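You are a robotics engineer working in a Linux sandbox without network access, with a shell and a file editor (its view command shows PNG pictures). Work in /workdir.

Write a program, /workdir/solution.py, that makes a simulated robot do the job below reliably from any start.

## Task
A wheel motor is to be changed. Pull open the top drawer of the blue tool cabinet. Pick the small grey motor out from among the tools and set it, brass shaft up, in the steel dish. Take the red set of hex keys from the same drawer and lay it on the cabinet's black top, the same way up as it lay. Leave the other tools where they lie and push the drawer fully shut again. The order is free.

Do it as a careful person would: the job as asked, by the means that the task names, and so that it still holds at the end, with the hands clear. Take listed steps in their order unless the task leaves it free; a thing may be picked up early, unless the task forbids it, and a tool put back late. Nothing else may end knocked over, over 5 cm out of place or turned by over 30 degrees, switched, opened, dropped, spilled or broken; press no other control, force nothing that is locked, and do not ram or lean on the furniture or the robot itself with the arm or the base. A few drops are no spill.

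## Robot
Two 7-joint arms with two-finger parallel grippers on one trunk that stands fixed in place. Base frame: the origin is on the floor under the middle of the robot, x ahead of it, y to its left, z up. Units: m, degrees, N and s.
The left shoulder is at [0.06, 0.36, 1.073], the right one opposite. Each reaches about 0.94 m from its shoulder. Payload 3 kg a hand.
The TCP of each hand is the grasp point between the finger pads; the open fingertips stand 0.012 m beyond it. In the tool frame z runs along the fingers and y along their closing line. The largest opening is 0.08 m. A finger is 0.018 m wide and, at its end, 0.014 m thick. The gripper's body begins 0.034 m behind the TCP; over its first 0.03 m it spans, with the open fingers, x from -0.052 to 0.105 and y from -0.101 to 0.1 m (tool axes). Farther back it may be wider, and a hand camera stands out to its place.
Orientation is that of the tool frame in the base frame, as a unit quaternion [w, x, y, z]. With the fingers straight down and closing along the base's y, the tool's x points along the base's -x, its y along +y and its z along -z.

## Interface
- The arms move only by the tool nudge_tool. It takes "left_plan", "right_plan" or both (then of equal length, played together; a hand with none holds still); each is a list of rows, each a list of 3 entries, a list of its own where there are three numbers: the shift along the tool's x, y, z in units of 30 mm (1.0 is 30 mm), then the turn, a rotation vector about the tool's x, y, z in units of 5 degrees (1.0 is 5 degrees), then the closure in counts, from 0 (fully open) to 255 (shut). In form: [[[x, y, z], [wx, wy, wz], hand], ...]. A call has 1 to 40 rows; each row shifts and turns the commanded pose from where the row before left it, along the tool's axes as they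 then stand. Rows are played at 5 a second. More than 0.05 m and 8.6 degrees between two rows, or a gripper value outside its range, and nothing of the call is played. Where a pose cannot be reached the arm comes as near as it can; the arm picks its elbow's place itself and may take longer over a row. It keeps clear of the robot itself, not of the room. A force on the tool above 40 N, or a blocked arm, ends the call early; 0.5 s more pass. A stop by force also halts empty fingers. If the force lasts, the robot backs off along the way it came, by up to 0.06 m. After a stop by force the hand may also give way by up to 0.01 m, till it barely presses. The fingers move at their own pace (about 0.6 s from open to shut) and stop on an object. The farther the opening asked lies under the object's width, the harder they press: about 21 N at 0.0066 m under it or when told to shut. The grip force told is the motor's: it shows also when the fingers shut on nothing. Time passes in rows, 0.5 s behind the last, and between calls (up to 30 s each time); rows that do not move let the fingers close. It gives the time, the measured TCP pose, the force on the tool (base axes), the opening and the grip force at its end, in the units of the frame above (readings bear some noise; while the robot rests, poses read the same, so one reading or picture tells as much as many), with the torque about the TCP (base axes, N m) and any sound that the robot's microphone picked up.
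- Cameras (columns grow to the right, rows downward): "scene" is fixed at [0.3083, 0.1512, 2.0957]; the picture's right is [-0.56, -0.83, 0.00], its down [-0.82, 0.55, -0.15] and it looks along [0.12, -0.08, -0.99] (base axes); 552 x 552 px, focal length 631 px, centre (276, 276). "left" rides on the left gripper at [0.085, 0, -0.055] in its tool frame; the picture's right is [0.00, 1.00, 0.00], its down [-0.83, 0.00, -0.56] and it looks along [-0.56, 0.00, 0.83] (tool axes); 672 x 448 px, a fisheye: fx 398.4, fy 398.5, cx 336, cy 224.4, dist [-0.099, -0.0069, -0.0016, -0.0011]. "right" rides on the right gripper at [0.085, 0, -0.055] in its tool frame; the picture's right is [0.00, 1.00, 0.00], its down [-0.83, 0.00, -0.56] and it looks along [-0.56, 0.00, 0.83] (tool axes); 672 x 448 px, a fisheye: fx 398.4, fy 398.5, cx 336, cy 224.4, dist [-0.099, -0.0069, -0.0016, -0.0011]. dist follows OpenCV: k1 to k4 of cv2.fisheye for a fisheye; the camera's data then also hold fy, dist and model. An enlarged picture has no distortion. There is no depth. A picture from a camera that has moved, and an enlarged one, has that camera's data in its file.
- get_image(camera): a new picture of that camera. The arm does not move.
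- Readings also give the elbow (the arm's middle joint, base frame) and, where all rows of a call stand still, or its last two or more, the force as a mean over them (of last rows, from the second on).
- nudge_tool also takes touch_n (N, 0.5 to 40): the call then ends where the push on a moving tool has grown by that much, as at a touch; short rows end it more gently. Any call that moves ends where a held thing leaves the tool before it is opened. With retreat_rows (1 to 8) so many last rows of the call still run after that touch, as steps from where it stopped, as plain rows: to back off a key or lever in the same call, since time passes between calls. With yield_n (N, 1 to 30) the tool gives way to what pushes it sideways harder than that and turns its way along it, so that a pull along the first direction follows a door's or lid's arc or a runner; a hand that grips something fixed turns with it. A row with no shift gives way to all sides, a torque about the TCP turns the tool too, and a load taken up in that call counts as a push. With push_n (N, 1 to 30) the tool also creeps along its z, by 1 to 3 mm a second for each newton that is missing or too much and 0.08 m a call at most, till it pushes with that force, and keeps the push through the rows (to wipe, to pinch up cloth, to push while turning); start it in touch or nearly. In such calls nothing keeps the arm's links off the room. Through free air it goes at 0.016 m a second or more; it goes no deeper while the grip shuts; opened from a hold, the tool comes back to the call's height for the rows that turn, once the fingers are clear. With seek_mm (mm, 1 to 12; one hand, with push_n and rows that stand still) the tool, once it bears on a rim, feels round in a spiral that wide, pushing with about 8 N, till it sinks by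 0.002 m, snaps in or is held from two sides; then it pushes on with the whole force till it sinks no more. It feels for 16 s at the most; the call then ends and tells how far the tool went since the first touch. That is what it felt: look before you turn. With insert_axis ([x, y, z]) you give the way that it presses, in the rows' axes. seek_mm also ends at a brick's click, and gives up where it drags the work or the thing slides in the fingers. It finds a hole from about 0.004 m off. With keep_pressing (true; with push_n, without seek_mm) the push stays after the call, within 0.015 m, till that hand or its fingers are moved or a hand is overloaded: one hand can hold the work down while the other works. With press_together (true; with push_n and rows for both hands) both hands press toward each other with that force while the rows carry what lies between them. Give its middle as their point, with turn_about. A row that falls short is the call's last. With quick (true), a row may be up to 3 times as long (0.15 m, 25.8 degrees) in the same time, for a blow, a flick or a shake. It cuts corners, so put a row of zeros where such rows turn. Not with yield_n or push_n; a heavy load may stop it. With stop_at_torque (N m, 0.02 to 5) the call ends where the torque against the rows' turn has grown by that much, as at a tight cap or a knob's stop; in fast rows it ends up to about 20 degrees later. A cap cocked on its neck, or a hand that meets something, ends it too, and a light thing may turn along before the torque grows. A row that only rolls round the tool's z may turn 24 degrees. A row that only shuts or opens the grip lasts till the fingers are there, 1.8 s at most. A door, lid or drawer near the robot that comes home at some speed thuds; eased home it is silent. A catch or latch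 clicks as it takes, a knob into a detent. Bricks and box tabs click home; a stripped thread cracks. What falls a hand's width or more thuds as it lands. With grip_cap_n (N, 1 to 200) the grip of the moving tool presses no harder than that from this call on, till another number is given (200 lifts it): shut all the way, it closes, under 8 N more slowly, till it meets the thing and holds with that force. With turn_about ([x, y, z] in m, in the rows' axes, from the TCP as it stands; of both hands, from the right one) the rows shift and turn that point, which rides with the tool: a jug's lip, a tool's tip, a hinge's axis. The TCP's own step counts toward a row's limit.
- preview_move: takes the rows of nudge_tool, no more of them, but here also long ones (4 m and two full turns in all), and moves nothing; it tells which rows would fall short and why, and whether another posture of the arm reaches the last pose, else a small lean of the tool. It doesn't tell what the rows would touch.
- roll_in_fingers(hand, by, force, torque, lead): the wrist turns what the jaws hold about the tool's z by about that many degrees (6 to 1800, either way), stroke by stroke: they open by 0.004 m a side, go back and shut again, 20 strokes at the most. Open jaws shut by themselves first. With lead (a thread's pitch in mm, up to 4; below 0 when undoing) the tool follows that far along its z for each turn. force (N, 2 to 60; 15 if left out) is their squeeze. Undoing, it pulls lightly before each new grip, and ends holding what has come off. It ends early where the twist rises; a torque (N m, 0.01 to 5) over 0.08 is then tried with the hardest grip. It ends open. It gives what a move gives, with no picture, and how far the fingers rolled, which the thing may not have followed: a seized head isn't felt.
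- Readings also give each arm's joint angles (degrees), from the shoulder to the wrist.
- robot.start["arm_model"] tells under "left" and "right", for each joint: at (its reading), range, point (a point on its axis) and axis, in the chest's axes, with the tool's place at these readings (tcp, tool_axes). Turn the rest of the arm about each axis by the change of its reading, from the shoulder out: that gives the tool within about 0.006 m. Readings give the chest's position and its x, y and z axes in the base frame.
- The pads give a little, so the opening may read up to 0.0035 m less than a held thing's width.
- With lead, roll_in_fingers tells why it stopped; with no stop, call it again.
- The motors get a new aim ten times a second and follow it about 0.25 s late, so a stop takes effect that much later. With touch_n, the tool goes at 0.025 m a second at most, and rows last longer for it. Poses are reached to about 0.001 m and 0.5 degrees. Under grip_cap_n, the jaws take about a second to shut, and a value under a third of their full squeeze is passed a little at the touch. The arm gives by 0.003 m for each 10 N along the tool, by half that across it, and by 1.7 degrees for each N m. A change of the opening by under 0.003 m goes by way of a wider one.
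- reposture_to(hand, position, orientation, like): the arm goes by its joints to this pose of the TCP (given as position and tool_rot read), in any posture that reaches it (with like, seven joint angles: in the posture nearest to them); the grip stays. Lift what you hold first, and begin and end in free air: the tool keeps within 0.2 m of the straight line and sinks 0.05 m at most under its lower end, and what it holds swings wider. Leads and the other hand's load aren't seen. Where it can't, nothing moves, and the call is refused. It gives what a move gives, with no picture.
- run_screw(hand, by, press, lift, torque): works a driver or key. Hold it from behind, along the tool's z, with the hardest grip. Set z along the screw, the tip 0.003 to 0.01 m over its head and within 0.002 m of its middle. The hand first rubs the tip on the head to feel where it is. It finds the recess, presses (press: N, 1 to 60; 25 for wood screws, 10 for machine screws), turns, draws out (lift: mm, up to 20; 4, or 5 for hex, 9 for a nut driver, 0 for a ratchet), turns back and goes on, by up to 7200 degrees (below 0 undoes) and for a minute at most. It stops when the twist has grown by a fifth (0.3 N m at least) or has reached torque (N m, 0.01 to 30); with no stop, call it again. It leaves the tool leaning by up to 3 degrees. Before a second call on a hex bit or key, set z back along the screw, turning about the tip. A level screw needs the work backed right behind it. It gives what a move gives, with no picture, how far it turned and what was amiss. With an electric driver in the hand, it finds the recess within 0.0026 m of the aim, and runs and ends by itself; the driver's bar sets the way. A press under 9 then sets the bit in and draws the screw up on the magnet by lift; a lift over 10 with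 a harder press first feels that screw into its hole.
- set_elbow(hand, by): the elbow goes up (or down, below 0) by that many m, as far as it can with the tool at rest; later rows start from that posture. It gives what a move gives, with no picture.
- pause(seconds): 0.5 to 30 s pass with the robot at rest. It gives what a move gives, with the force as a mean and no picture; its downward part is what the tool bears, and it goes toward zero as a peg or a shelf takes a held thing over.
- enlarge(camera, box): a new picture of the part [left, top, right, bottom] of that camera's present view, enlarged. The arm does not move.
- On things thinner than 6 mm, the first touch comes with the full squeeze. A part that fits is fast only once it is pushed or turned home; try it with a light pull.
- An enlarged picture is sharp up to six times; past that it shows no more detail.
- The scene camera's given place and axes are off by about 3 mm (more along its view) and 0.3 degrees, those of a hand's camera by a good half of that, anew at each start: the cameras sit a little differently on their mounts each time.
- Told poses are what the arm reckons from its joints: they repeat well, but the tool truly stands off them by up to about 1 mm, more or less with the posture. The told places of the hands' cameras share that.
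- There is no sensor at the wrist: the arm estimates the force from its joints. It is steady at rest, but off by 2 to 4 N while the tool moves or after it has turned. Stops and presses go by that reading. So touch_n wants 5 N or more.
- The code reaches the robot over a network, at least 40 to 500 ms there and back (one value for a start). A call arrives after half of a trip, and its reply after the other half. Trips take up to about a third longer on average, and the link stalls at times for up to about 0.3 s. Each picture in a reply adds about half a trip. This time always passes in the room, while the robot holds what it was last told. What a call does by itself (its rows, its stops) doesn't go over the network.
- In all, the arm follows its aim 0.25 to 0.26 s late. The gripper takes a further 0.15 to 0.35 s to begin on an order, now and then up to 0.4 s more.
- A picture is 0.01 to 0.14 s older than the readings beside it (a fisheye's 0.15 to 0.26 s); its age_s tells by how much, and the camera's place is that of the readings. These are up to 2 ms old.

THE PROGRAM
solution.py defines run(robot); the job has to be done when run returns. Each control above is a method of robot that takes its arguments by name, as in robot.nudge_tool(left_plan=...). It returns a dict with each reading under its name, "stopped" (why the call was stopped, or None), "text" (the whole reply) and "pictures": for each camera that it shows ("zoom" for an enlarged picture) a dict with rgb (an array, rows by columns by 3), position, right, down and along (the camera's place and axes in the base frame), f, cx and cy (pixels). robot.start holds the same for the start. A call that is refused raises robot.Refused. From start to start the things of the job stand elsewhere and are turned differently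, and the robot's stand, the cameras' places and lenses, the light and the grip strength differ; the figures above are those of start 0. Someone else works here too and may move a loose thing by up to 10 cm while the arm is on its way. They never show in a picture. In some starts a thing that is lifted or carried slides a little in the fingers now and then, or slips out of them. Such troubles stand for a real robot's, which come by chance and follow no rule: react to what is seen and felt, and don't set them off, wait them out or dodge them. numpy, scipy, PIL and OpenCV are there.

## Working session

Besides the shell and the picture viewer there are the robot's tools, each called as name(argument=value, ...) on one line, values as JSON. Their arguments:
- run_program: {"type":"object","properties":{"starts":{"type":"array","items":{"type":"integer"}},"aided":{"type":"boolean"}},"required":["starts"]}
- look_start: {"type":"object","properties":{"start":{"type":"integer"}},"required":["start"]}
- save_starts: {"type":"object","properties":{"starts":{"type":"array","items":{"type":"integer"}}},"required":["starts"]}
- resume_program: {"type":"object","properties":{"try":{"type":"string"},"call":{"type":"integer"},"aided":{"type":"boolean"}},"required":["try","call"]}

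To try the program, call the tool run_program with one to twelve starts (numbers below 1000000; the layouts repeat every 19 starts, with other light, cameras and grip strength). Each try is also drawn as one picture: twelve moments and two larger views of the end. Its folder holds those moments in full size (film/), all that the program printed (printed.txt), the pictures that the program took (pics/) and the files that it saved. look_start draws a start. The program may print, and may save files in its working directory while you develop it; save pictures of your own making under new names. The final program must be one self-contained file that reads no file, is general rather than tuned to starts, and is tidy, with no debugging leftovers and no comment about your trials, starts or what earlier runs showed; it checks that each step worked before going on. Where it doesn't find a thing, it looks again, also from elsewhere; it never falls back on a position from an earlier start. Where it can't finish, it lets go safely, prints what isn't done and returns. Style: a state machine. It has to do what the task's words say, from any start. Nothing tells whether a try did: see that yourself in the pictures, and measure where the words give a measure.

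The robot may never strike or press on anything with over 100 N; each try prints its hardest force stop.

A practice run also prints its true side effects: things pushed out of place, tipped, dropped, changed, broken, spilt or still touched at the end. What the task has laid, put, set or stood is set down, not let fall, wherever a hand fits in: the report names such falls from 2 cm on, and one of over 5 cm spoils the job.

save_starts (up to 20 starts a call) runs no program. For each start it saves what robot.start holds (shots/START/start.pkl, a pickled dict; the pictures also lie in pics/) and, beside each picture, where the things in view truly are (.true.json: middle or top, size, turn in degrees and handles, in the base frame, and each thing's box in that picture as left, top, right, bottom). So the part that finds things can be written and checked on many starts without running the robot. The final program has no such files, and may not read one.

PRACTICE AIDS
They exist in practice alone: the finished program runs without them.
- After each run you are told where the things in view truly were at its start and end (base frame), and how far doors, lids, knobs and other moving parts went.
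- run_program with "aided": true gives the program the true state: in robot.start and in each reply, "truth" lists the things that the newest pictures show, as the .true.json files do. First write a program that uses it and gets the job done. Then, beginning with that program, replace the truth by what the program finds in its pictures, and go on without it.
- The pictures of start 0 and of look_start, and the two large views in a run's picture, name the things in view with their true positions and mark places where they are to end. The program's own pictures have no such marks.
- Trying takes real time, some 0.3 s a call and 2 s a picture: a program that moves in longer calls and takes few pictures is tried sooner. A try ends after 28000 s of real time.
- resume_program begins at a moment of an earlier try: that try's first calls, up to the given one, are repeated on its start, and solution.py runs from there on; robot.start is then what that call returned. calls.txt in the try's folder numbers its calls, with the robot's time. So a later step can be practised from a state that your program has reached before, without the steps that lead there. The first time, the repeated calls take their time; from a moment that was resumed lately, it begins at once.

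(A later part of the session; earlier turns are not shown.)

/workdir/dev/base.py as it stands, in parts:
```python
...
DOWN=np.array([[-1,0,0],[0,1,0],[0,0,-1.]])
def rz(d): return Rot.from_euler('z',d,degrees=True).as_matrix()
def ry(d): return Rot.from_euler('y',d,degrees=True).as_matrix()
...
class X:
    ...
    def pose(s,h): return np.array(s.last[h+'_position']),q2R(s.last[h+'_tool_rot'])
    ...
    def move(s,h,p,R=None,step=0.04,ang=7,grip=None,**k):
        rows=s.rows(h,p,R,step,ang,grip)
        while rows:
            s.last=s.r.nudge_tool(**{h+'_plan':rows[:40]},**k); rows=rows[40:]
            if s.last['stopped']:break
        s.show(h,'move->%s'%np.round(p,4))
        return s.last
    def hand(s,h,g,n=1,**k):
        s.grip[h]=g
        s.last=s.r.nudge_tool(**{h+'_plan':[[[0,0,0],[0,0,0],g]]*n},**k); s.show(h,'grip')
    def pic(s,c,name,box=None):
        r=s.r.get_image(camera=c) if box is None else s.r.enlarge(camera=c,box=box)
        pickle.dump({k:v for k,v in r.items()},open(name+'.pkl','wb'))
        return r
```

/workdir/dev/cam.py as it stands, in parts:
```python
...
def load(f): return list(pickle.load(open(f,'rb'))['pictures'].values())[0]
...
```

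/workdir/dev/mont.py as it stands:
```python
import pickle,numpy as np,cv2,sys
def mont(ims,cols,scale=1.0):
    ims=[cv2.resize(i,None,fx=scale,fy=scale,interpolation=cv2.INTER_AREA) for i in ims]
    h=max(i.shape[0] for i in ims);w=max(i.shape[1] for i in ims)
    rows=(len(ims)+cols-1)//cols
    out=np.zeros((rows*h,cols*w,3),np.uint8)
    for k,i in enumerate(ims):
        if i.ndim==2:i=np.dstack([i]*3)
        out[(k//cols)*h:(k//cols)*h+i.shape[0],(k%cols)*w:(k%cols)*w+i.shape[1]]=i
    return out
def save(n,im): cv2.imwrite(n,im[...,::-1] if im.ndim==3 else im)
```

```bash
cd /workdir; cat > dev/kin.py <<'E'
import numpy as np,pickle
from scipy.spatial.transform import Rotation as Rot
from scipy.optimize import least_squares
S=pickle.load(open('/workdir/shots/0/start.pkl','rb'))
CH=np.array([0,0,1.073])
def rod(a,t):
    K=np.array([[0,-a[2],a[1]],[a[2],0,-a[0]],[-a[1],a[0],0]]);return np.eye(3)+np.sin(t)*K+(1-np.cos(t))*K@K
def fk(h,q):
    m=S['arm_model'][h];R=np.eye(3);t=np.zeros(3);pts=[];axs=[]
    for i in range(7):
        p=np.array(m['point'][i]);a=np.array(m['axis'][i]);a/=np.linalg.norm(a)
        pts.append(R@p+t+CH);axs.append(R@a)
        Ri=rod(a,np.radians(q[i]-m['at'][i]))
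        t=t+R@(p-Ri@p);R=R@Ri
    return R@np.array(m['tcp'])+t+CH,R@np.array(m['tool_axes']).T,np.array(pts),np.array(axs)
def ik(h,p,R,q0,w=0.0,it=60):
    m=S['arm_model'][h];rg=np.array(m['range']);q=np.array(q0,float)
    for _ in range(it):
        P,Rr,pts,axs=fk(h,q)
        e=np.r_[p-P,0.3*Rot.from_matrix(R@Rr.T).as_rotvec()]
        J=np.r_[np.cross(axs,P-pts).T,0.3*axs.T]
        Ji=J.T@np.linalg.inv(J@J.T+1e-4*np.eye(6))
        dq=np.degrees(Ji@e)
        if w:
            g=1/np.maximum(q-rg[:,0],3)**2-1/np.maximum(rg[:,1]-q,3)**2
            dq+=np.clip((np.eye(7)-Ji@J)@g*w,-3,3)
        dq*=min(1,15/np.abs(dq).max())
        q=np.clip(q+dq,rg[:,0],rg[:,1])
        if not w and np.linalg.norm(e)<1e-4:break
    return q,np.linalg.norm(e),np.minimum(q-rg[:,0],rg[:,1]-q).min()
E
cat > dev/t1.py <<'E'
import sys;sys.path.insert(0,'dev')
from kin import *
from base import DOWN,rx,ry,rz
np.set_printoptions(precision=2,suppress=True,linewidth=200)
h='right'
for pitch in (0,15,30,45):
  for roll in (90,-90):
    for y in (-0.2,0.0,0.15,0.25):
        R=ry(-(90-pitch))@rz(roll)@DOWN
        q=np.array(S['arm_model'][h]['at']);P0,R0,_,_=fk(h,q)
        rv=Rot.from_matrix(R0.T@R).as_rotvec()
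        for s in np.linspace(0,1,12):
            q,e,m=ik(h,P0+(np.array([0.56,y,0.916])-P0)*s,R0@Rot.from_rotvec(rv*s).as_matrix(),q,w=2000,it=12)
        out=[]
        for x in (0.6,0.5,0.4,0.3,0.22):
            q,e,m=ik(h,np.array([x,y,0.916]),R,q,w=2000,it=30)
            out.append((round(e,3),round(m)))
            if x==0.5:q5=q.copy()
        print(pitch,roll,y,[(float(a),b) for a,b in out],q5.round(),q.round(),fk(h,q)[2][3])
E
python3 dev/t1.py
```

```text
0 90 -0.2 [(0.0, 12), (0.0, 14), (0.002, 1), (0.063, 0), (0.055, 0)] [  57.   11.  -23.  160. -144.   80.   88.] [105.   0.   2. 174. -73.  90.  90.] [ 0.04 -0.28  1.39]
0 90 0.0 [(0.0, 30), (0.0, 36), (0.0, 28), (0.0, 24), (0.0, 25)] [  44.   23.   11.  138. -125.   82.   71.] [ 67.  19.  31. 149. -87. 101.  77.] [ 0.09 -0.19  1.35]
0 90 0.15 [(0.0, 42), (0.0, 49), (0.0, 53), (0.0, 50), (0.0, 51)] [  59.   36.    5.  113. -115.   79.   61.] [ 79.  32.  18. 123. -90. 100.  64.] [ 0.08 -0.13  1.3 ]
0 90 0.25 [(0.0, 43), (0.0, 51), (0.0, 55), (0.0, 57), (0.0, 57)] [  67.   48.    0.   91. -108.   75.   52.] [ 87.  42.   9. 103. -90.  97.  55.] [ 0.06 -0.09  1.25]
0 -90 -0.2 [(0.298, 0), (0.338, 0), (0.32, 0), (0.015, 2), (0.077, 0)] [ 84.  50. -30. 162.  50. -33. 119.] [163.  67. -27. 158. 140. -33.  96.] [-0.23 -0.23  1.13]
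0 -90 0.0 [(0.026, 3), (0.026, 6), (0.0, 7), (0.01, 0), (0.069, 0)] [-59. -91. 124. 125.  94. -27. 107.] [-22. -82. 125. 125. 156. -33.  48.] [-0.21 -0.18  1.07]
0 -90 0.15 [(0.127, 0), (0.124, 0), (0.176, 0), (0.231, 0), (0.272, 0)] [-48. -99. 100. 116.  64.  12. 119.] [  1. -99. 110. 135.  48.  38. 119.] [-0.25 -0.29  1.  ]
0 -90 0.25 [(0.386, 0), (0.434, 0), (0.473, 0), (0.489, 0), (0.484, 0)] [  -0.   99.   78.  109. -164.   93.  119.] [  28.   99.   76.  117. -164.  138.  119.] [ 0.3  -0.15  1.  ]
15 90 -0.2 [(0.0, 11), (0.0, 15), (0.0, 6), (0.126, 0), (0.274, 0)] [  17.    2.   12.  159. -147.   58.   79.] [105. -70. -26. 174. -92.  99.  48.] [ 0.16 -0.61  1.25]
15 90 0.0 [(0.0, 36), (0.0, 37), (0.0, 27), (0.0, 22), (0.0, 21)] [  34.   17.   17.  137. -121.   64.   64.] [ 55.   8.  38. 153. -84.  81.  69.] [ 0.08 -0.24  1.38]
15 90 0.15 [(0.0, 51), (0.0, 55), (0.0, 52), (0.0, 48), (0.0, 48)] [  51.   32.   11.  113. -109.   65.   53.] [ 70.  25.  24. 126. -86.  87.  60.] [ 0.1  -0.16  1.33]
15 90 0.25 [(0.0, 47), (0.0, 56), (0.0, 61), (0.0, 63), (0.0, 63)] [  61.   43.    5.   93. -100.   64.   44.] [ 80.  36.  14. 106. -85.  86.  51.] [ 0.08 -0.11  1.28]
15 -90 -0.2 [(0.218, 0), (0.242, 0), (0.245, 0), (0.049, 0), (0.034, 0)] [ 77.  36. -31. 162.  40. -33. 116.] [163.  51. -31. 166. 131. -33.  99.] [-0.21 -0.23  1.22]
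15 -90 0.0 [(0.026, 2), (0.016, 7), (0.0, 15), (0.001, 5), (0.027, 0)] [-61. -70. 123. 135.  69. -25. 112.] [-24. -68. 123. 129. 155. -33.  42.] [-0.2  -0.17  1.15]
15 -90 0.15 [(0.342, 0), (0.382, 0), (0.417, 0), (0.437, 0), (0.437, 0)] [ -12.   99.   82.  122. -164.  105.  119.] [  19.   99.   84.  131. -164.  151.  119.] [ 0.33 -0.18  1.02]
15 -90 0.25 [(0.137, 0), (0.127, 0), (0.142, 0), (0.171, 0), (0.196, 0)] [121.  99. -86.  98.  54.  25. 119.] [158.  99. -83. 115.  49.  46. 119.] [-0.2  -0.17  1.01]
30 90 -0.2 [(0.0, 18), (0.0, 21), (0.0, 8), (0.017, 0), (0.03, 0)] [   3.   -1.   21.  153. -143.   35.   71.] [  10.  -88.   84.  174. -121.  -32.  119.] [-0.27 -0.34  1.09]
30 90 0.0 [(0.0, 48), (0.0, 39), (0.0, 28), (0.0, 21), (0.0, 18)] [  29.   14.   18.  135. -112.   45.   53.] [ 48.  -3.  39. 156. -77.  60.  59.] [ 0.05 -0.29  1.39]
30 90 0.15 [(0.0, 62), (0.0, 62), (0.0, 52), (0.0, 47), (0.0, 46)] [ 46.  29.  13. 112. -97.  51.  42.] [ 62.  19.  27. 128. -79.  72.  53.] [ 0.11 -0.19  1.35]
30 90 0.25 [(0.0, 49), (0.0, 58), (0.0, 64), (0.0, 67), (0.0, 66)] [ 56.  41.   8.  92. -87.  54.  33.] [ 74.  31.  18. 108. -76.  74.  46.] [ 0.1  -0.13  1.3 ]
30 -90 -0.2 [(0.079, 0), (0.124, 0), (0.143, 0), (0.102, 0), (0.021, 0)] [ 82.  27. -45. 163.  28. -33. 113.] [160.  27. -36. 174. 117. -33. 101.] [-0.12 -0.25  1.32]
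30 -90 0.0 [(0.0, 13), (0.0, 14), (0.0, 16), (0.0, 7), (0.009, 0)] [-67. -53. 126. 134.  71. -19.  97.] [-26. -53. 121. 132. 155. -33.  35.] [-0.16 -0.17  1.23]
30 -90 0.15 [(0.036, 0), (0.064, 0), (0.076, 0), (0.122, 0), (0.163, 0)] [128.  94. -78. 114.  72.  24. 119.] [164.  99. -78. 135.  60.  48. 119.] [-0.22 -0.2   1.01]
30 -90 0.25 [(0.088, 0), (0.101, 0), (0.122, 0), (0.139, 0), (0.159, 0)] [119.  96. -81.  96.  56.  31. 119.] [155.  99. -85. 114.  56.  52. 119.] [-0.19 -0.15  1.02]
45 90 -0.2 [(0.0, 38), (0.0, 27), (0.0, 11), (0.0, 5), (0.027, 0)] [   3.   -0.   14.  147. -130.   16.   54.] [   3.  -68.   66.  174. -130.  -27.  112.] [-0.22 -0.3   1.22]
45 90 0.0 [(0.0, 56), (0.0, 42), (0.0, 30), (0.0, 21), (0.0, 17)] [ 27.  13.  14. 132. -95.  30.  35.] [ 47.  -9.  32. 157. -68.  43.  46.] [ 0.04 -0.32  1.4 ]
45 90 0.15 [(0.0, 62), (0.0, 63), (0.0, 53), (0.0, 47), (0.0, 44)] [ 42.  28.  13. 111. -79.  41.  25.] [ 57.  15.  27. 130. -68.  57.  43.] [ 0.11 -0.21  1.36]
45 90 0.25 [(0.0, 49), (0.0, 59), (0.0, 66), (0.0, 67), (0.0, 65)] [ 52.  40.  10.  91. -69.  47.  17.] [ 68.  28.  19. 109. -65.  62.  37.] [ 0.12 -0.15  1.32]
45 -90 -0.2 [(0.0, 8), (0.002, 4), (0.022, 0), (0.083, 0), (0.001, 4)] [-85. -20. 117. 162.  19. -29. 110.] [  9. -35.  94. 170. 154. -19.  37.] [-0.14 -0.31  1.33]
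45 -90 0.0 [(0.0, 32), (0.0, 30), (0.0, 17), (0.056, 0), (0.381, 0)] [123.  59. -68. 133.  79.   9.  89.] [164.  94. -83. 174.  69.  69. 119.] [-0.22 -0.19  1.04]
45 -90 0.15 [(0.0, 9), (0.001, 6), (0.017, 0), (0.057, 0), (0.094, 0)] [124.  87. -80. 111.  75.  36. 113.] [164.  93. -84. 130.  64.  53. 119.] [-0.22 -0.19  1.05]
45 -90 0.25 [(0.032, 0), (0.04, 0), (0.061, 0), (0.09, 0), (0.134, 0)] [117.  95. -87.  90.  70.  48. 119.] [153.  95. -86. 110.  60.  57. 119.] [-0.18 -0.14  1.04]
```

```bash
cd /workdir; cat dev/base.py > solution.py; cat >> solution.py <<'E'
def run(robot):
    x=X(robot)
    T={t['name']:t for t in robot.start['truth']}
    hx,cy,_=T['top tool cabinet drawer']['handles'][0]
    x.move('left',[0.25,0.68,1.3],rz(60)@DOWN)
    R=ry(-85)@rz(90)@DOWN
    y=0.12
    x.move('right',[hx-0.1,y,1.05],R)
    x.move('right',[hx-0.06,y,0.917],R)
    x.pic('right','a')
    x.move('right',[hx+0.003,y,0.916],R,step=0.02)
    x.hand('right',255)
    x.pic('right','b')
    for d in (0.005,0.01,0.02,0.04,0.1,0.2,0.3,0.36):
        x.move('right',[hx+0.003-d,y,0.916],R,step=0.012)
    x.hand('right',0)
    x.move('right',[hx-0.39,y,0.917],R)
    x.move('right',[hx-0.39,y,1.1],R)
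    x.move('right',[hx-0.15,cy,1.25],ry(25)@DOWN)
    r=x.pic('right','c')
    for t in r['truth']:print(t)
    x.pic('right','d',[136,24,536,424])
    x.move('right',[0.3,-0.6,1.25],rz(-40)@DOWN)
    x.pic('scene','e')
E
```

```text
(no output)
```

run_program(starts=[0], aided=true)

```text
start 0: the program ran to its end; ended at 41 s after 23 calls; force stops 0; side effects: none; picture: runs/003_start0/film.png
truly, at the start (base frame, m): top tool cabinet drawer middle [0.761, 0.1, 0.872], slid to 0.0 (shut 0.0, open 0.375); weigh dish top [0.755, 0.209, 0.971], turned -173.0 degrees; tool cabinet top top [0.86, 0.1, 0.96], turned -90.0 degrees; weighing dish middle [0.755, 0.209, 0.977], turned -173.0 degrees; ring binder middle [0.92, 0.38, 1.119], turned -90.0 degrees
truly, at the end (base frame, m): top tool cabinet drawer middle [0.401, 0.1, 0.872], slid to 0.3602 (shut 0.0, open 0.375); spare wheel motor middle [0.36, 0.029, 0.865], turned -84.0 degrees; weigh dish top [0.755, 0.209, 0.971], turned -173.0 degrees; hex key set middle [0.369, -0.077, 0.866], turned 116.0 degrees; tool cabinet top top [0.86, 0.1, 0.96], turned -90.0 degrees
truly, parts that move: top tool cabinet drawer slides from 0 (shut) to 375 (open) mm: 0 at the start, 0 to 360.2 on the way, 360.2 at the end; second tool cabinet drawer slides from 0 (shut) to 375 (open) mm: 0 at the start, 0 to 0 on the way, 0 at the end; third tool cabinet drawer slides from 0 (shut) to 375 (open) mm: 0 at the start, 0 to 0 on the way, 0 at the end; fourth tool cabinet drawer slides from 0 (shut) to 375 (open) mm: 0 at the start, 0 to 0 on the way, 0 at the end; motor shaft turns from 0 (shut) to 360 (open) degrees: 0 at the start, 0 to 0 on the way, 0 at the end
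 [-0.13, -0.87, 0.03] op 0.0802 0.1 J [60.1, 29.9, 37.9, 130.7, -91.3, 103.0, 65.1] el [0.123, -0.149, 1.3151] stop None []
move->[0.208 0.12  1.1  ] t 31.5 right [0.2076, 0.1196, 1.0999] [0.476, -0.523, 0.523, -0.476] F [5.4, -0.5, -7.5] M [-0.04, -0.56, 0.05] op 0.0802 0.1 J [54.2, 0.9, 43.1, 133.3, -81.5, 91.9, 44.5] el [0.0519, -0.2741, 1.388] stop None []
move->[0.448 0.1   1.25 ] t 36.0 right [0.4477, 0.1001, 1.2513] [-0.214, -0.003, 0.977, 0.003] F [-1.4, 1.3, 0.6] M [-0.16, -0.21, 0.09] op 0.0802 0.0 J [27.5, 26.4, 24.2, 56.8, 9.4, 114.3, 53.2] el [0.229, -0.234, 1.3219] stop None []
{'name': 'top tool cabinet drawer', 'centre': [0.401, 0.1, 0.872], 'handles': [[0.238, 0.1, 0.912]], 'moves': 'slides', 'axis': [-1.0, 0.0, 0.0], 'now': 0.3602, 'shut_open': [0.0, 0.375]}
{'name': 'spare wheel motor', 'centre': [0.36, 0.029, 0.865], 'size': [0.046, 0.05, 0.026], 'yaw': -84.0, 'tilt': 0, 'foot_top_z': [0.852, 0.878]}
{'name': 'weigh dish', 'top': [0.755, 0.209, 0.971], 'size': [0.075, 0.075], 'yaw': -173.0}
{'name': 'hex key set', 'centre': [0.369, -0.077, 0.866], 'size': [0.105, 0.036, 0.028], 'yaw': 116.0, 'tilt': 0, 'foot_top_z': [0.852, 0.88]}
{'name': 'tool cabinet top', 'top': [0.86, 0.1, 0.96], 'size': [0.656, 0.436], 'yaw': -90.0}
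{'name': 'tape measure', 'centre': [0.463, 0.0, 0.886], 'size': [0.072, 0.032, 0.067], 'yaw': 180.0, 'tilt': 1, 'foot_top_z': [0.852, 0.919]}
{'name': 'flat screwdriver', 'centre': [0.403, 0.25, 0.867], 'size': [0.214, 0.034, 0.031], 'yaw': -90.0, 'tilt': 0, 'foot_top_z': [0.852, 0.883], 'handles': [[0.403, 0.31, 0.867]]}
{'name': 'pliers', 'centre': [0.495, 0.249, 0.86], 'size': [0.173, 0.04, 0.016], 'yaw': -90.0, 'tilt': 1, 'foot_top_z': [0.85, 0.869], 'handles': [[0.503, 0.289, 0.859]]}
{'name': 'torch', 'centre': [0.553, -0.05, 0.874], 'size': [0.167, 0.044, 0.044], 'yaw': -90.0, 'tilt': 0, 'foot_top_z': [0.852, 0.896], 'handles': [[0.552, -0.027, 0.87]]}
{'name': 'weighing dish', 'centre': [0.755, 0.209, 0.977], 'size': [0.12, 0.117, 0.034], 'yaw': -173.0, 'tilt': 0, 'foot_top_z': [0.96, 0.994]}
{'name': 'cross screwdriver', 'centre': [0.343, 0.25, 0.867], 'size': [0.204, 0.034, 0.031], 'yaw': -90.0, 'tilt': 0, 'foot_top_z': [0.852, 0.883], 'handles': [[0.343, 0.306, 0.867]]}
move->[ 0.3  -0.6   1.25] t 40.9 right [0.2982, -0.5993, 1.2524] [-0.002, 0.342, 0.94, -0.001] F [1.3, -2.1, 2.5] M [0.34, 0.06, -0.16] op 0.0802 0.2 J [-8.2, -43.6, -23.5, 127.0, -16.1, 94.2, 13.1] el [-0.1059, -0.3689, 1.3542] stop None []
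```

```bash
cd /workdir; head -16 runs/003_start0/printed.txt | cut -c1-230; python3 -c "
import sys;sys.path.insert(0,'dev')
from mont import *
ims=[list(pickle.load(open(f'runs/003_start0/{n}.pkl','rb'))['pictures'].values())[0] for n in 'bcde']
save('dev/m.png',mont([i['rgb'] for i in ims],2))
"
```

```text
move->[0.25 0.68 1.3 ] t 3.7 left [0.2494, 0.6803, 1.2996] [0.0, -0.502, 0.865, 0.0] F [-1.8, -1.2, 1.0] M [0.11, -0.28, -0.18] op 0.0802 0.0 J [-21.6, -35.2, -24.6, 114.5, -14.1, 97.9, 16.1] el [-0.065, 0.348, 1.3739] stop None [
move->[0.498 0.12  1.05 ] t 8.5 right [0.4989, 0.1196, 1.0502] [0.478, -0.521, 0.522, -0.477] F [5.0, -0.5, -8.2] M [-0.28, -0.84, -0.01] op 0.0802 0.0 J [37.8, 16.1, 24.3, 122.1, -112.2, 71.4, 47.6] el [0.1661, -0.2351, 1.356] st
move->[0.538 0.12  0.917] t 10.1 right [0.5375, 0.1198, 0.918] [0.479, -0.52, 0.521, -0.478] F [4.7, -0.9, -8.7] M [-0.18, -0.8, 0.12] op 0.0802 0.2 J [39.3, 34.9, 19.9, 115.2, -122.1, 76.8, 57.4] el [0.2311, -0.1841, 1.2879] stop
move->[0.601 0.12  0.916] t 12.7 right [0.6009, 0.121, 0.915] [0.478, -0.522, 0.522, -0.476] F [5.0, -0.1, -9.1] M [-0.22, -0.98, -0.07] op 0.0802 0.0 J [36.8, 39.5, 17.2, 106.5, -125.8, 71.3, 55.2] el [0.2549, -0.1843, 1.267] sto
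grip t 14.2 right [0.601, 0.121, 0.9167] [0.478, -0.52, 0.521, -0.479] F [4.1, -1.3, -6.1] M [-0.05, -1.14, -0.18] op 0.0255 21.1 J [36.9, 39.5, 17.2, 106.5, -125.7, 71.6, 55.0] el [0.2552, -0.1831, 1.267] stop None []
move->[0.596 0.12  0.916] t 15.4 right [0.5998, 0.1212, 0.9167] [0.479, -0.52, 0.521, -0.479] F [13.5, 5.2, -9.2] M [-0.01, -1.17, -0.22] op 0.0255 21.5 J [37.0, 39.3, 17.2, 106.8, -125.7, 71.8, 55.2] el [0.254, -0.1832, 1.2669] s
move->[0.591 0.12  0.916] t 16.3 right [0.5895, 0.1211, 0.9166] [0.48, -0.519, 0.519, -0.48] F [12.3, 8.6, -7.3] M [0.13, -1.04, -0.17] op 0.0251 21.0 J [37.5, 38.6, 17.5, 108.3, -125.3, 72.9, 55.7] el [0.25, -0.183, 1.2711] stop 
move->[0.581 0.12  0.916] t 17.2 right [0.5791, 0.1211, 0.9164] [-0.479, 0.521, -0.52, 0.478] F [8.1, 7.2, -5.7] M [0.19, -1.5, -0.15] op 0.0255 21.0 J [37.8, 37.7, 17.9, 109.7, -124.7, 73.2, 56.0] el [0.246, -0.1829, 1.275] stop 
move->[0.561 0.12  0.916] t 18.3 right [0.5605, 0.1211, 0.9167] [-0.479, 0.523, -0.52, 0.476] F [8.6, 12.1, -5.5] M [-0.14, -1.3, -0.3] op 0.0255 21.0 J [38.6, 36.3, 18.6, 112.3, -123.7, 74.5, 56.7] el [0.239, -0.1829, 1.2809] sto
move->[0.501 0.12  0.916] t 20.0 right [0.5006, 0.1209, 0.9166] [-0.479, 0.524, -0.52, 0.474] F [6.8, 12.3, -7.1] M [0.15, -1.46, -0.1] op 0.0255 20.1 J [41.6, 32.8, 21.0, 119.2, -119.6, 79.1, 58.7] el [0.2169, -0.1809, 1.2972] st
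move->[0.401 0.12  0.916] t 22.5 right [0.4012, 0.1208, 0.9166] [-0.477, 0.522, -0.522, 0.477] F [8.7, 13.5, -9.2] M [0.17, -1.28, 0.27] op 0.0255 20.9 J [47.5, 29.3, 25.9, 126.9, -110.5, 87.4, 61.1] el [0.182, -0.174, 1.3119] sto
move->[0.301 0.12  0.916] t 25.0 right [0.3016, 0.1207, 0.9165] [0.476, -0.521, 0.524, -0.478] F [8.0, 13.7, -8.2] M [0.03, -1.29, 0.02] op 0.0255 21.1 J [54.3, 28.5, 31.5, 130.3, -100.3, 95.3, 63.4] el [0.149, -0.1619, 1.317] sto
move->[0.241 0.12  0.916] t 26.9 right [0.2409, 0.1209, 0.9166] [0.475, -0.519, 0.524, -0.48] F [8.2, 11.5, -7.8] M [0.18, -1.0, 0.01] op 0.0255 21.1 J [58.0, 30.0, 36.0, 130.0, -94.5, 101.3, 64.7] el [0.1331, -0.151, 1.313] stop 
grip t 28.8 right [0.2407, 0.1209, 0.9165] [0.476, -0.518, 0.524, -0.48] F [5.8, 0.0, -8.0] M [0.0, -0.8, -0.07] op 0.0802 0.1 J [58.1, 30.1, 35.9, 129.9, -94.5, 101.4, 64.9] el [0.1331, -0.151, 1.313] stop None []
move->[0.208 0.12  0.917] t 29.7 right [0.2087, 0.1154, 0.9167] [-0.472, 0.526, -0.521, 0.479] F [5.7, -0.9, -8.4] M [-0.13, -0.87, 0.03] op 0.0802 0.1 J [60.1, 29.9, 37.9, 130.7, -91.3, 103.0, 65.1] el [0.123, -0.149, 1.3151] sto
move->[0.208 0.12  1.1  ] t 31.5 right [0.2076, 0.1196, 1.0999] [0.476, -0.523, 0.523, -0.476] F [5.4, -0.5, -7.5] M [-0.04, -0.56, 0.05] op 0.0802 0.1 J [54.2, 0.9, 43.1, 133.3, -81.5, 91.9, 44.5] el [0.0519, -0.2741, 1.388] stop
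```

View /workdir/dev/m.png

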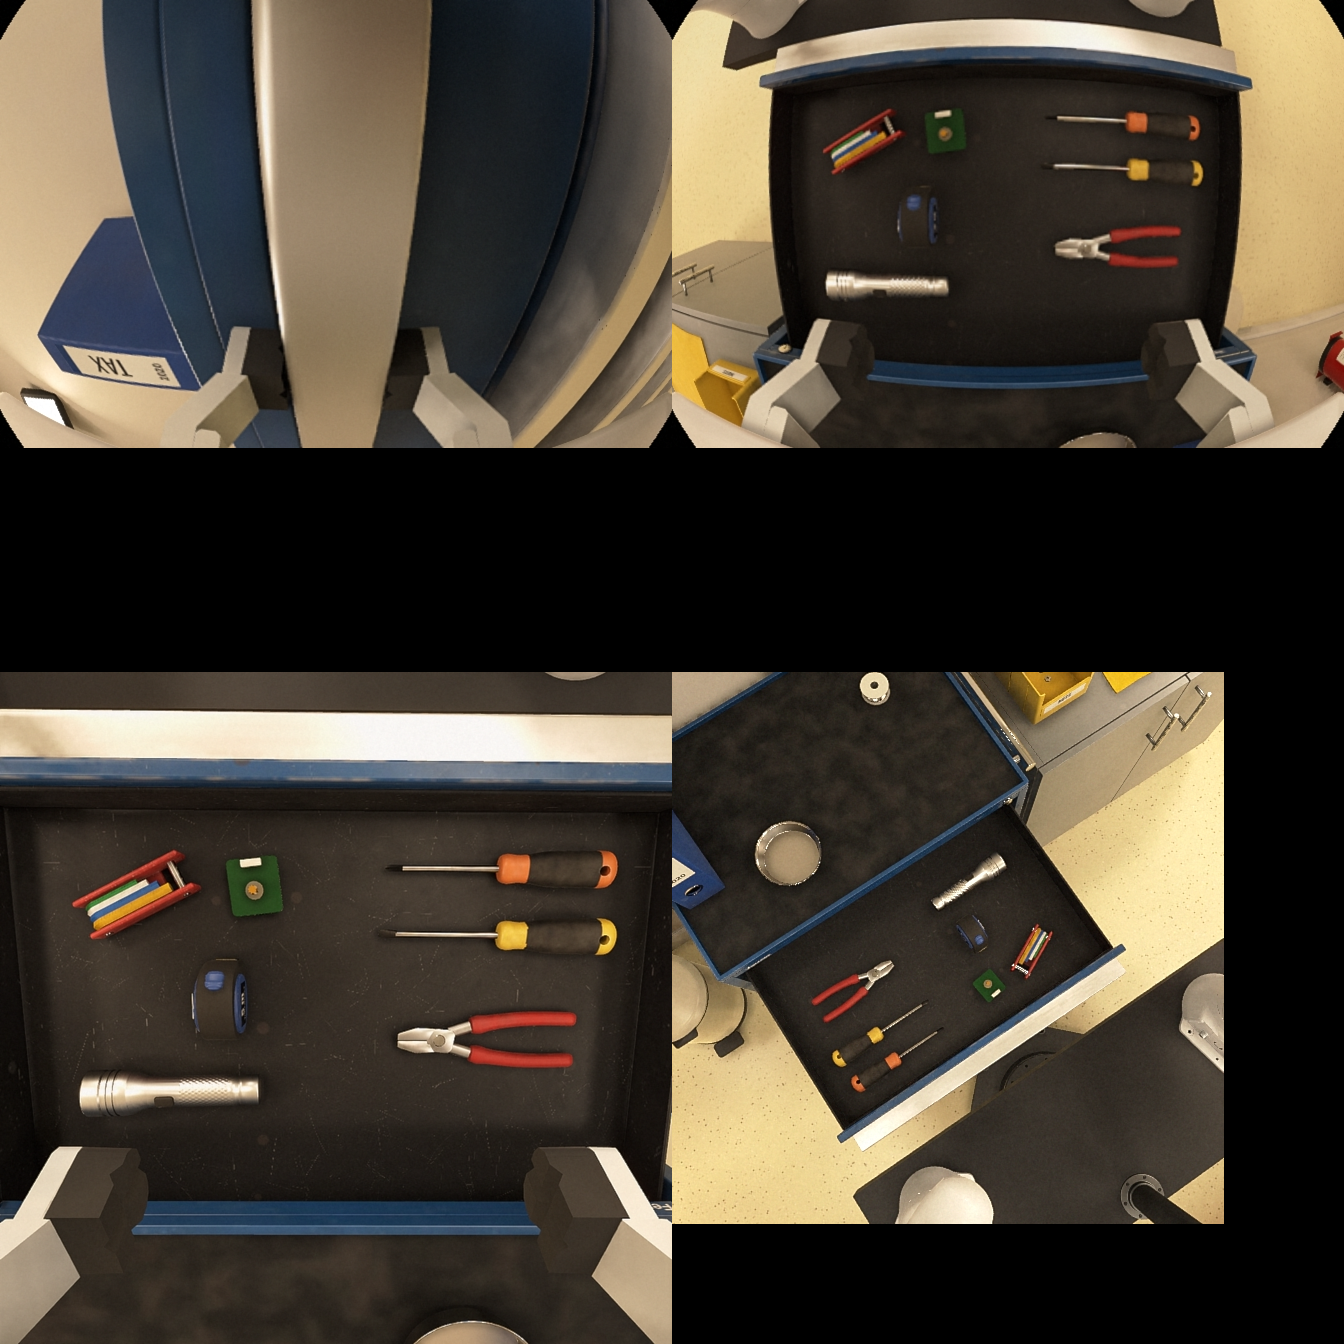

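```bash
cd /workdir; cat dev/base.py > solution.py; cat >> solution.py <<'E'
def run(robot):
    x=X(robot); x.show=lambda *a:None
    T={t['name']:t for t in robot.start['truth']}
    hx,cy,_=T['top tool cabinet drawer']['handles'][0]
    x.move('left',[0.25,0.68,1.3],rz(60)@DOWN)
    x.move('right',[0.55,0.08,1.28],DOWN)
    x.pic('right','s1'); x.pic('scene','s2')
    R=ry(-85)@rz(90)@DOWN
    y=0.12
    x.move('right',[hx-0.1,y,1.05],R)
    x.move('right',[hx-0.06,y,0.917],R)
    x.pic('right','h')
    x.move('right',[hx+0.003,y,0.9165],R,step=0.02)
    x.hand('right',255)
    p,_=x.pose('right')
    x.move('right',p-[0.36,0,0],None,step=0.012)
    x.hand('right',0)
    x.move('right',[hx-0.39,y,0.917],R)
    x.move('right',[hx-0.39,y,1.1],R)
    x.move('right',[hx-0.13,cy,1.22],ry(25)@DOWN)
    r=x.pic('right','d1')
    T.update({t['name']:t for t in r['truth']})
    for n,k in (('spare wheel motor','m'),('hex key set','k')):
        c=T[n]['centre']
        x.move('right',[c[0],c[1],1.0],DOWN)
        x.pic('right',k+'1')
    c=T['weigh dish']['top']
    x.move('right',[hx+0.12,cy-0.05,1.2],DOWN)
    x.pic('right','t1')
    x.move('right',[0.3,-0.6,1.25],rz(-40)@DOWN)
    x.pic('scene','e')
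E
```

```text
(no output)
```

run_program(starts=[1,2,3,4,5,6,7,8,9], aided=true)

```text
start 1: the program ran to its end; ended at 46 s after 23 calls; force stops 0; side effects: none; picture: runs/004_start1/film.png
truly, at the start (base frame, m): top tool cabinet drawer middle [0.761, 0.0, 0.872], slid to 0.0 (shut 0.0, open 0.375); weigh dish top [0.787, -0.025, 0.971], turned -159.0 degrees; tool cabinet top top [0.86, 0.0, 0.96], turned -90.0 degrees; weighing dish middle [0.787, -0.025, 0.977], turned -159.0 degrees; ring binder middle [0.92, 0.28, 1.119], turned -90.0 degrees
truly, at the end (base frame, m): top tool cabinet drawer middle [0.4, 0.0, 0.872], slid to 0.3614 (shut 0.0, open 0.375); spare wheel motor middle [0.374, 0.066, 0.865], turned -150.0 degrees; weigh dish top [0.787, -0.025, 0.971], turned -159.0 degrees; hex key set middle [0.412, -0.133, 0.866], turned 156.0 degrees; tool cabinet top top [0.86, 0.0, 0.96], turned -90.0 degrees
truly, parts that move: top tool cabinet drawer slides from 0 (shut) to 375 (open) mm: 0 at the start, 0 to 361.4 on the way, 361.4 at the end; second tool cabinet drawer slides from 0 (shut) to 375 (open) mm: 0 at the start, 0 to 0 on the way, 0 at the end; third tool cabinet drawer slides from 0 (shut) to 375 (open) mm: 0 at the start, 0 to 0 on the way, 0 at the end; fourth tool cabinet drawer slides from 0 (shut) to 375 (open) mm: 0 at the start, 0 to 0 on the way, 0 at the end; motor shaft turns from 0 (shut) to 360 (open) degrees: 0 at the start, 0 to 0 on the way, 0 at the end

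start 2: the program ran to its end; ended at 45 s after 23 calls; force stops 0; side effects: none; picture: runs/004_start2/film.png
truly, at the start (base frame, m): top tool cabinet drawer middle [0.761, 0.0, 0.872], slid to 0.0 (shut 0.0, open 0.375); weigh dish top [0.724, 0.005, 0.971], turned 13.0 degrees; tool cabinet top top [0.86, 0.0, 0.96], turned -90.0 degrees; weighing dish middle [0.724, 0.005, 0.977], turned 13.0 degrees
truly, at the end (base frame, m): top tool cabinet drawer middle [0.401, 0.0, 0.872], slid to 0.3597 (shut 0.0, open 0.375); spare wheel motor middle [0.368, -0.247, 0.865], turned 116.0 degrees; weigh dish top [0.724, 0.005, 0.971], turned 13.0 degrees; hex key set middle [0.469, -0.185, 0.866], turned -89.0 degrees; tool cabinet top top [0.86, 0.0, 0.96], turned -90.0 degrees
truly, parts that move: top tool cabinet drawer slides from 0 (shut) to 375 (open) mm: 0 at the start, 0 to 359.7 on the way, 359.7 at the end; second tool cabinet drawer slides from 0 (shut) to 375 (open) mm: 0 at the start, 0 to 0 on the way, 0 at the end; third tool cabinet drawer slides from 0 (shut) to 375 (open) mm: 0 at the start, 0 to 0 on the way, 0 at the end; fourth tool cabinet drawer slides from 0 (shut) to 375 (open) mm: 0 at the start, 0 to 0 on the way, 0 at the end; motor shaft turns from 0 (shut) to 360 (open) degrees: 0 at the start, 0 to 0 on the way, 0 at the end

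start 3: the program ran to its end; ended at 45 s after 23 calls; force stops 0; side effects: none; picture: runs/004_start3/film.png
truly, at the start (base frame, m): top tool cabinet drawer middle [0.761, 0.05, 0.872], slid to 0.0 (shut 0.0, open 0.375); weigh dish top [0.807, 0.019, 0.971], turned 18.0 degrees; tool cabinet top top [0.86, 0.05, 0.96], turned -90.0 degrees; ring binder middle [0.92, 0.33, 1.119], turned -90.0 degrees; weighing dish middle [0.807, 0.019, 0.977], turned 18.0 degrees
truly, at the end (base frame, m): top tool cabinet drawer middle [0.399, 0.05, 0.872], slid to 0.362 (shut 0.0, open 0.375); spare wheel motor middle [0.38, 0.123, 0.865], turned 71.0 degrees; weigh dish top [0.807, 0.019, 0.971], turned 18.0 degrees; hex key set middle [0.43, -0.145, 0.866], turned -26.0 degrees; tool cabinet top top [0.86, 0.05, 0.96], turned -90.0 degrees
truly, parts that move: top tool cabinet drawer slides from 0 (shut) to 375 (open) mm: 0 at the start, 0 to 362 on the way, 362 at the end; second tool cabinet drawer slides from 0 (shut) to 375 (open) mm: 0 at the start, 0 to 0 on the way, 0 at the end; third tool cabinet drawer slides from 0 (shut) to 375 (open) mm: 0 at the start, 0 to 0 on the way, 0 at the end; fourth tool cabinet drawer slides from 0 (shut) to 375 (open) mm: 0 at the start, 0 to 0 on the way, 0 at the end; motor shaft turns from 0 (shut) to 360 (open) degrees: -0 at the start, -0 to -0 on the way, -0 at the end

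start 4: the program ran to its end; ended at 46 s after 23 calls; force stops 0; side effects: none; picture: runs/004_start4/film.png
truly, at the start (base frame, m): top tool cabinet drawer middle [0.761, 0.05, 0.872], slid to 0.0 (shut 0.0, open 0.375); weigh dish top [0.707, 0.099, 0.971], turned 54.0 degrees; tool cabinet top top [0.86, 0.05, 0.96], turned -90.0 degrees; ring binder middle [0.92, 0.33, 1.119], turned -90.0 degrees; weighing dish middle [0.707, 0.099, 0.977], turned 54.0 degrees
truly, at the end (base frame, m): top tool cabinet drawer middle [0.4, 0.05, 0.872], slid to 0.3612 (shut 0.0, open 0.375); spare wheel motor middle [0.317, 0.251, 0.865], turned 3.0 degrees; weigh dish top [0.707, 0.099, 0.971], turned 54.0 degrees; hex key set middle [0.365, -0.053, 0.866], turned 11.0 degrees; tool cabinet top top [0.86, 0.05, 0.96], turned -90.0 degrees
truly, parts that move: top tool cabinet drawer slides from 0 (shut) to 375 (open) mm: 0 at the start, 0 to 361.2 on the way, 361.2 at the end; second tool cabinet drawer slides from 0 (shut) to 375 (open) mm: 0 at the start, 0 to 0 on the way, 0 at the end; third tool cabinet drawer slides from 0 (shut) to 375 (open) mm: 0 at the start, 0 to 0 on the way, 0 at the end; fourth tool cabinet drawer slides from 0 (shut) to 375 (open) mm: 0 at the start, 0 to 0 on the way, 0 at the end; motor shaft turns from 0 (shut) to 360 (open) degrees: -0 at the start, -0 to -0 on the way, -0 at the end

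start 5: the program ran to its end; ended at 47 s after 23 calls; force stops 0; side effects: none; picture: runs/004_start5/film.png
truly, at the start (base frame, m): top tool cabinet drawer middle [0.711, 0.0, 0.872], slid to 0.0 (shut 0.0, open 0.375); weigh dish top [0.686, 0.115, 0.971], turned 33.0 degrees; tool cabinet top top [0.81, 0.0, 0.96], turned -90.0 degrees; weighing dish middle [0.686, 0.115, 0.977], turned 33.0 degrees; ring binder middle [0.87, 0.28, 1.119], turned -90.0 degrees
truly, at the end (base frame, m): top tool cabinet drawer middle [0.351, 0.0, 0.872], slid to 0.3606 (shut 0.0, open 0.375); spare wheel motor middle [0.304, -0.148, 0.865], turned -131.0 degrees; weigh dish top [0.686, 0.115, 0.971], turned 33.0 degrees; hex key set middle [0.422, -0.2, 0.866], turned -28.0 degrees; tool cabinet top top [0.81, 0.0, 0.96], turned -90.0 degrees
truly, parts that move: top tool cabinet drawer slides from 0 (shut) to 375 (open) mm: 0 at the start, 0 to 360.6 on the way, 360.6 at the end; second tool cabinet drawer slides from 0 (shut) to 375 (open) mm: 0 at the start, 0 to 0 on the way, 0 at the end; third tool cabinet drawer slides from 0 (shut) to 375 (open) mm: 0 at the start, 0 to 0 on the way, 0 at the end; fourth tool cabinet drawer slides from 0 (shut) to 375 (open) mm: 0 at the start, 0 to 0 on the way, 0 at the end; motor shaft turns from 0 (shut) to 360 (open) degrees: 0 at the start, 0 to 0 on the way, 0 at the end

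start 6: the program ran to its end; ended at 48 s after 23 calls; force stops 0; side effects: none; picture: runs/004_start6/film.png
truly, at the start (base frame, m): top tool cabinet drawer middle [0.761, 0.0, 0.872], slid to 0.0 (shut 0.0, open 0.375); weigh dish top [0.848, 0.097, 0.971], turned 94.0 degrees; tool cabinet top top [0.86, 0.0, 0.96], turned -90.0 degrees; ring binder middle [0.92, 0.28, 1.119], turned -90.0 degrees; weighing dish middle [0.848, 0.097, 0.977], turned 94.0 degrees
truly, at the end (base frame, m): top tool cabinet drawer middle [0.4, 0.0, 0.872], slid to 0.3614 (shut 0.0, open 0.375); spare wheel motor middle [0.405, -0.035, 0.865], turned -139.0 degrees; weigh dish top [0.848, 0.097, 0.971], turned 94.0 degrees; hex key set middle [0.49, -0.219, 0.866], turned -88.0 degrees; tool cabinet top top [0.86, 0.0, 0.96], turned -90.0 degrees
truly, parts that move: top tool cabinet drawer slides from 0 (shut) to 375 (open) mm: 0 at the start, 0 to 361.4 on the way, 361.4 at the end; second tool cabinet drawer slides from 0 (shut) to 375 (open) mm: 0 at the start, 0 to 0 on the way, 0 at the end; third tool cabinet drawer slides from 0 (shut) to 375 (open) mm: 0 at the start, 0 to 0 on the way, 0 at the end; fourth tool cabinet drawer slides from 0 (shut) to 375 (open) mm: 0 at the start, 0 to 0 on the way, 0 at the end; motor shaft turns from 0 (shut) to 360 (open) degrees: 0 at the start, 0 to 0 on the way, 0 at the end

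start 7: the program ran to its end; ended at 49 s after 23 calls; force stops 0; side effects: none; picture: runs/004_start7/film.png
truly, at the start (base frame, m): top tool cabinet drawer middle [0.761, 0.0, 0.872], slid to 0.0 (shut 0.0, open 0.375); weigh dish top [0.743, 0.023, 0.971], turned -105.0 degrees; tool cabinet top top [0.86, 0.0, 0.96], turned -90.0 degrees; ring binder middle [0.92, 0.28, 1.119], turned -90.0 degrees; weighing dish middle [0.743, 0.023, 0.977], turned -105.0 degrees
truly, at the end (base frame, m): top tool cabinet drawer middle [0.4, 0.0, 0.872], slid to 0.3617 (shut 0.0, open 0.375); spare wheel motor middle [0.451, -0.024, 0.865], turned -43.0 degrees; weigh dish top [0.743, 0.023, 0.971], turned -105.0 degrees; hex key set middle [0.348, -0.18, 0.866], turned -144.0 degrees; tool cabinet top top [0.86, 0.0, 0.96], turned -90.0 degrees
truly, parts that move: top tool cabinet drawer slides from 0 (shut) to 375 (open) mm: 0 at the start, 0 to 361.7 on the way, 361.7 at the end; second tool cabinet drawer slides from 0 (shut) to 375 (open) mm: 0 at the start, 0 to 0 on the way, 0 at the end; third tool cabinet drawer slides from 0 (shut) to 375 (open) mm: 0 at the start, 0 to 0 on the way, 0 at the end; fourth tool cabinet drawer slides from 0 (shut) to 375 (open) mm: 0 at the start, 0 to 0 on the way, 0 at the end; motor shaft turns from 0 (shut) to 360 (open) degrees: -0 at the start, -0 to -0 on the way, -0 at the end

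start 8: the program ran to its end; ended at 55 s after 23 calls; force stops 0; side effects: none; picture: runs/004_start8/film.png
truly, at the start (base frame, m): top tool cabinet drawer middle [0.711, 0.05, 0.872], slid to 0.0 (shut 0.0, open 0.375); weigh dish top [0.791, 0.074, 0.971], turned -172.0 degrees; tool cabinet top top [0.81, 0.05, 0.96], turned -90.0 degrees; ring binder middle [0.87, 0.33, 1.119], turned -90.0 degrees; weighing dish middle [0.791, 0.074, 0.977], turned -172.0 degrees
truly, at the end (base frame, m): top tool cabinet drawer middle [0.35, 0.05, 0.872], slid to 0.3611 (shut 0.0, open 0.375); spare wheel motor middle [0.361, 0.012, 0.865], turned 71.0 degrees; weigh dish top [0.791, 0.074, 0.971], turned -172.0 degrees; hex key set middle [0.293, -0.177, 0.866], turned 36.0 degrees; tool cabinet top top [0.81, 0.05, 0.96], turned -90.0 degrees
truly, parts that move: top tool cabinet drawer slides from 0 (shut) to 375 (open) mm: 0 at the start, 0 to 361.1 on the way, 361.1 at the end; second tool cabinet drawer slides from 0 (shut) to 375 (open) mm: 0 at the start, 0 to 0 on the way, 0 at the end; third tool cabinet drawer slides from 0 (shut) to 375 (open) mm: 0 at the start, 0 to 0 on the way, 0 at the end; fourth tool cabinet drawer slides from 0 (shut) to 375 (open) mm: 0 at the start, 0 to 0 on the way, 0 at the end; motor shaft turns from 0 (shut) to 360 (open) degrees: 0 at the start, 0 to 0 on the way, 0 at the end

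start 9: the program ran to its end; ended at 55 s after 23 calls; force stops 0; side effects: none; picture: runs/004_start9/film.png
truly, at the start (base frame, m): top tool cabinet drawer middle [0.761, 0.1, 0.872], slid to 0.0 (shut 0.0, open 0.375); weigh dish top [0.726, 0.176, 0.971], turned -69.0 degrees; tool cabinet top top [0.86, 0.1, 0.96], turned -90.0 degrees; weighing dish middle [0.726, 0.176, 0.977], turned -69.0 degrees; solder reel middle [0.95, -0.1, 0.972], turned 180.0 degrees; ring binder middle [0.92, 0.38, 1.119], turned -90.0 degrees; solder reel middle [1.0, -0.17, 0.972], turned 180.0 degrees
truly, at the end (base frame, m): top tool cabinet drawer middle [0.401, 0.1, 0.872], slid to 0.3601 (shut 0.0, open 0.375); spare wheel motor middle [0.461, -0.103, 0.865], turned 55.0 degrees; weigh dish top [0.726, 0.176, 0.971], turned -69.0 degrees; hex key set middle [0.36, 0.013, 0.866], turned 3.0 degrees; tool cabinet top top [0.86, 0.1, 0.96], turned -90.0 degrees
truly, parts that move: top tool cabinet drawer slides from 0 (shut) to 375 (open) mm: 0 at the start, 0 to 360.1 on the way, 360.1 at the end; second tool cabinet drawer slides from 0 (shut) to 375 (open) mm: 0 at the start, 0 to 0 on the way, 0 at the end; third tool cabinet drawer slides from 0 (shut) to 375 (open) mm: 0 at the start, 0 to 0 on the way, 0 at the end; fourth tool cabinet drawer slides from 0 (shut) to 375 (open) mm: 0 at the start, 0 to 0 on the way, 0 at the end; motor shaft turns from 0 (shut) to 360 (open) degrees: -0 at the start, -0 to -0 on the way, -0 at the end
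```

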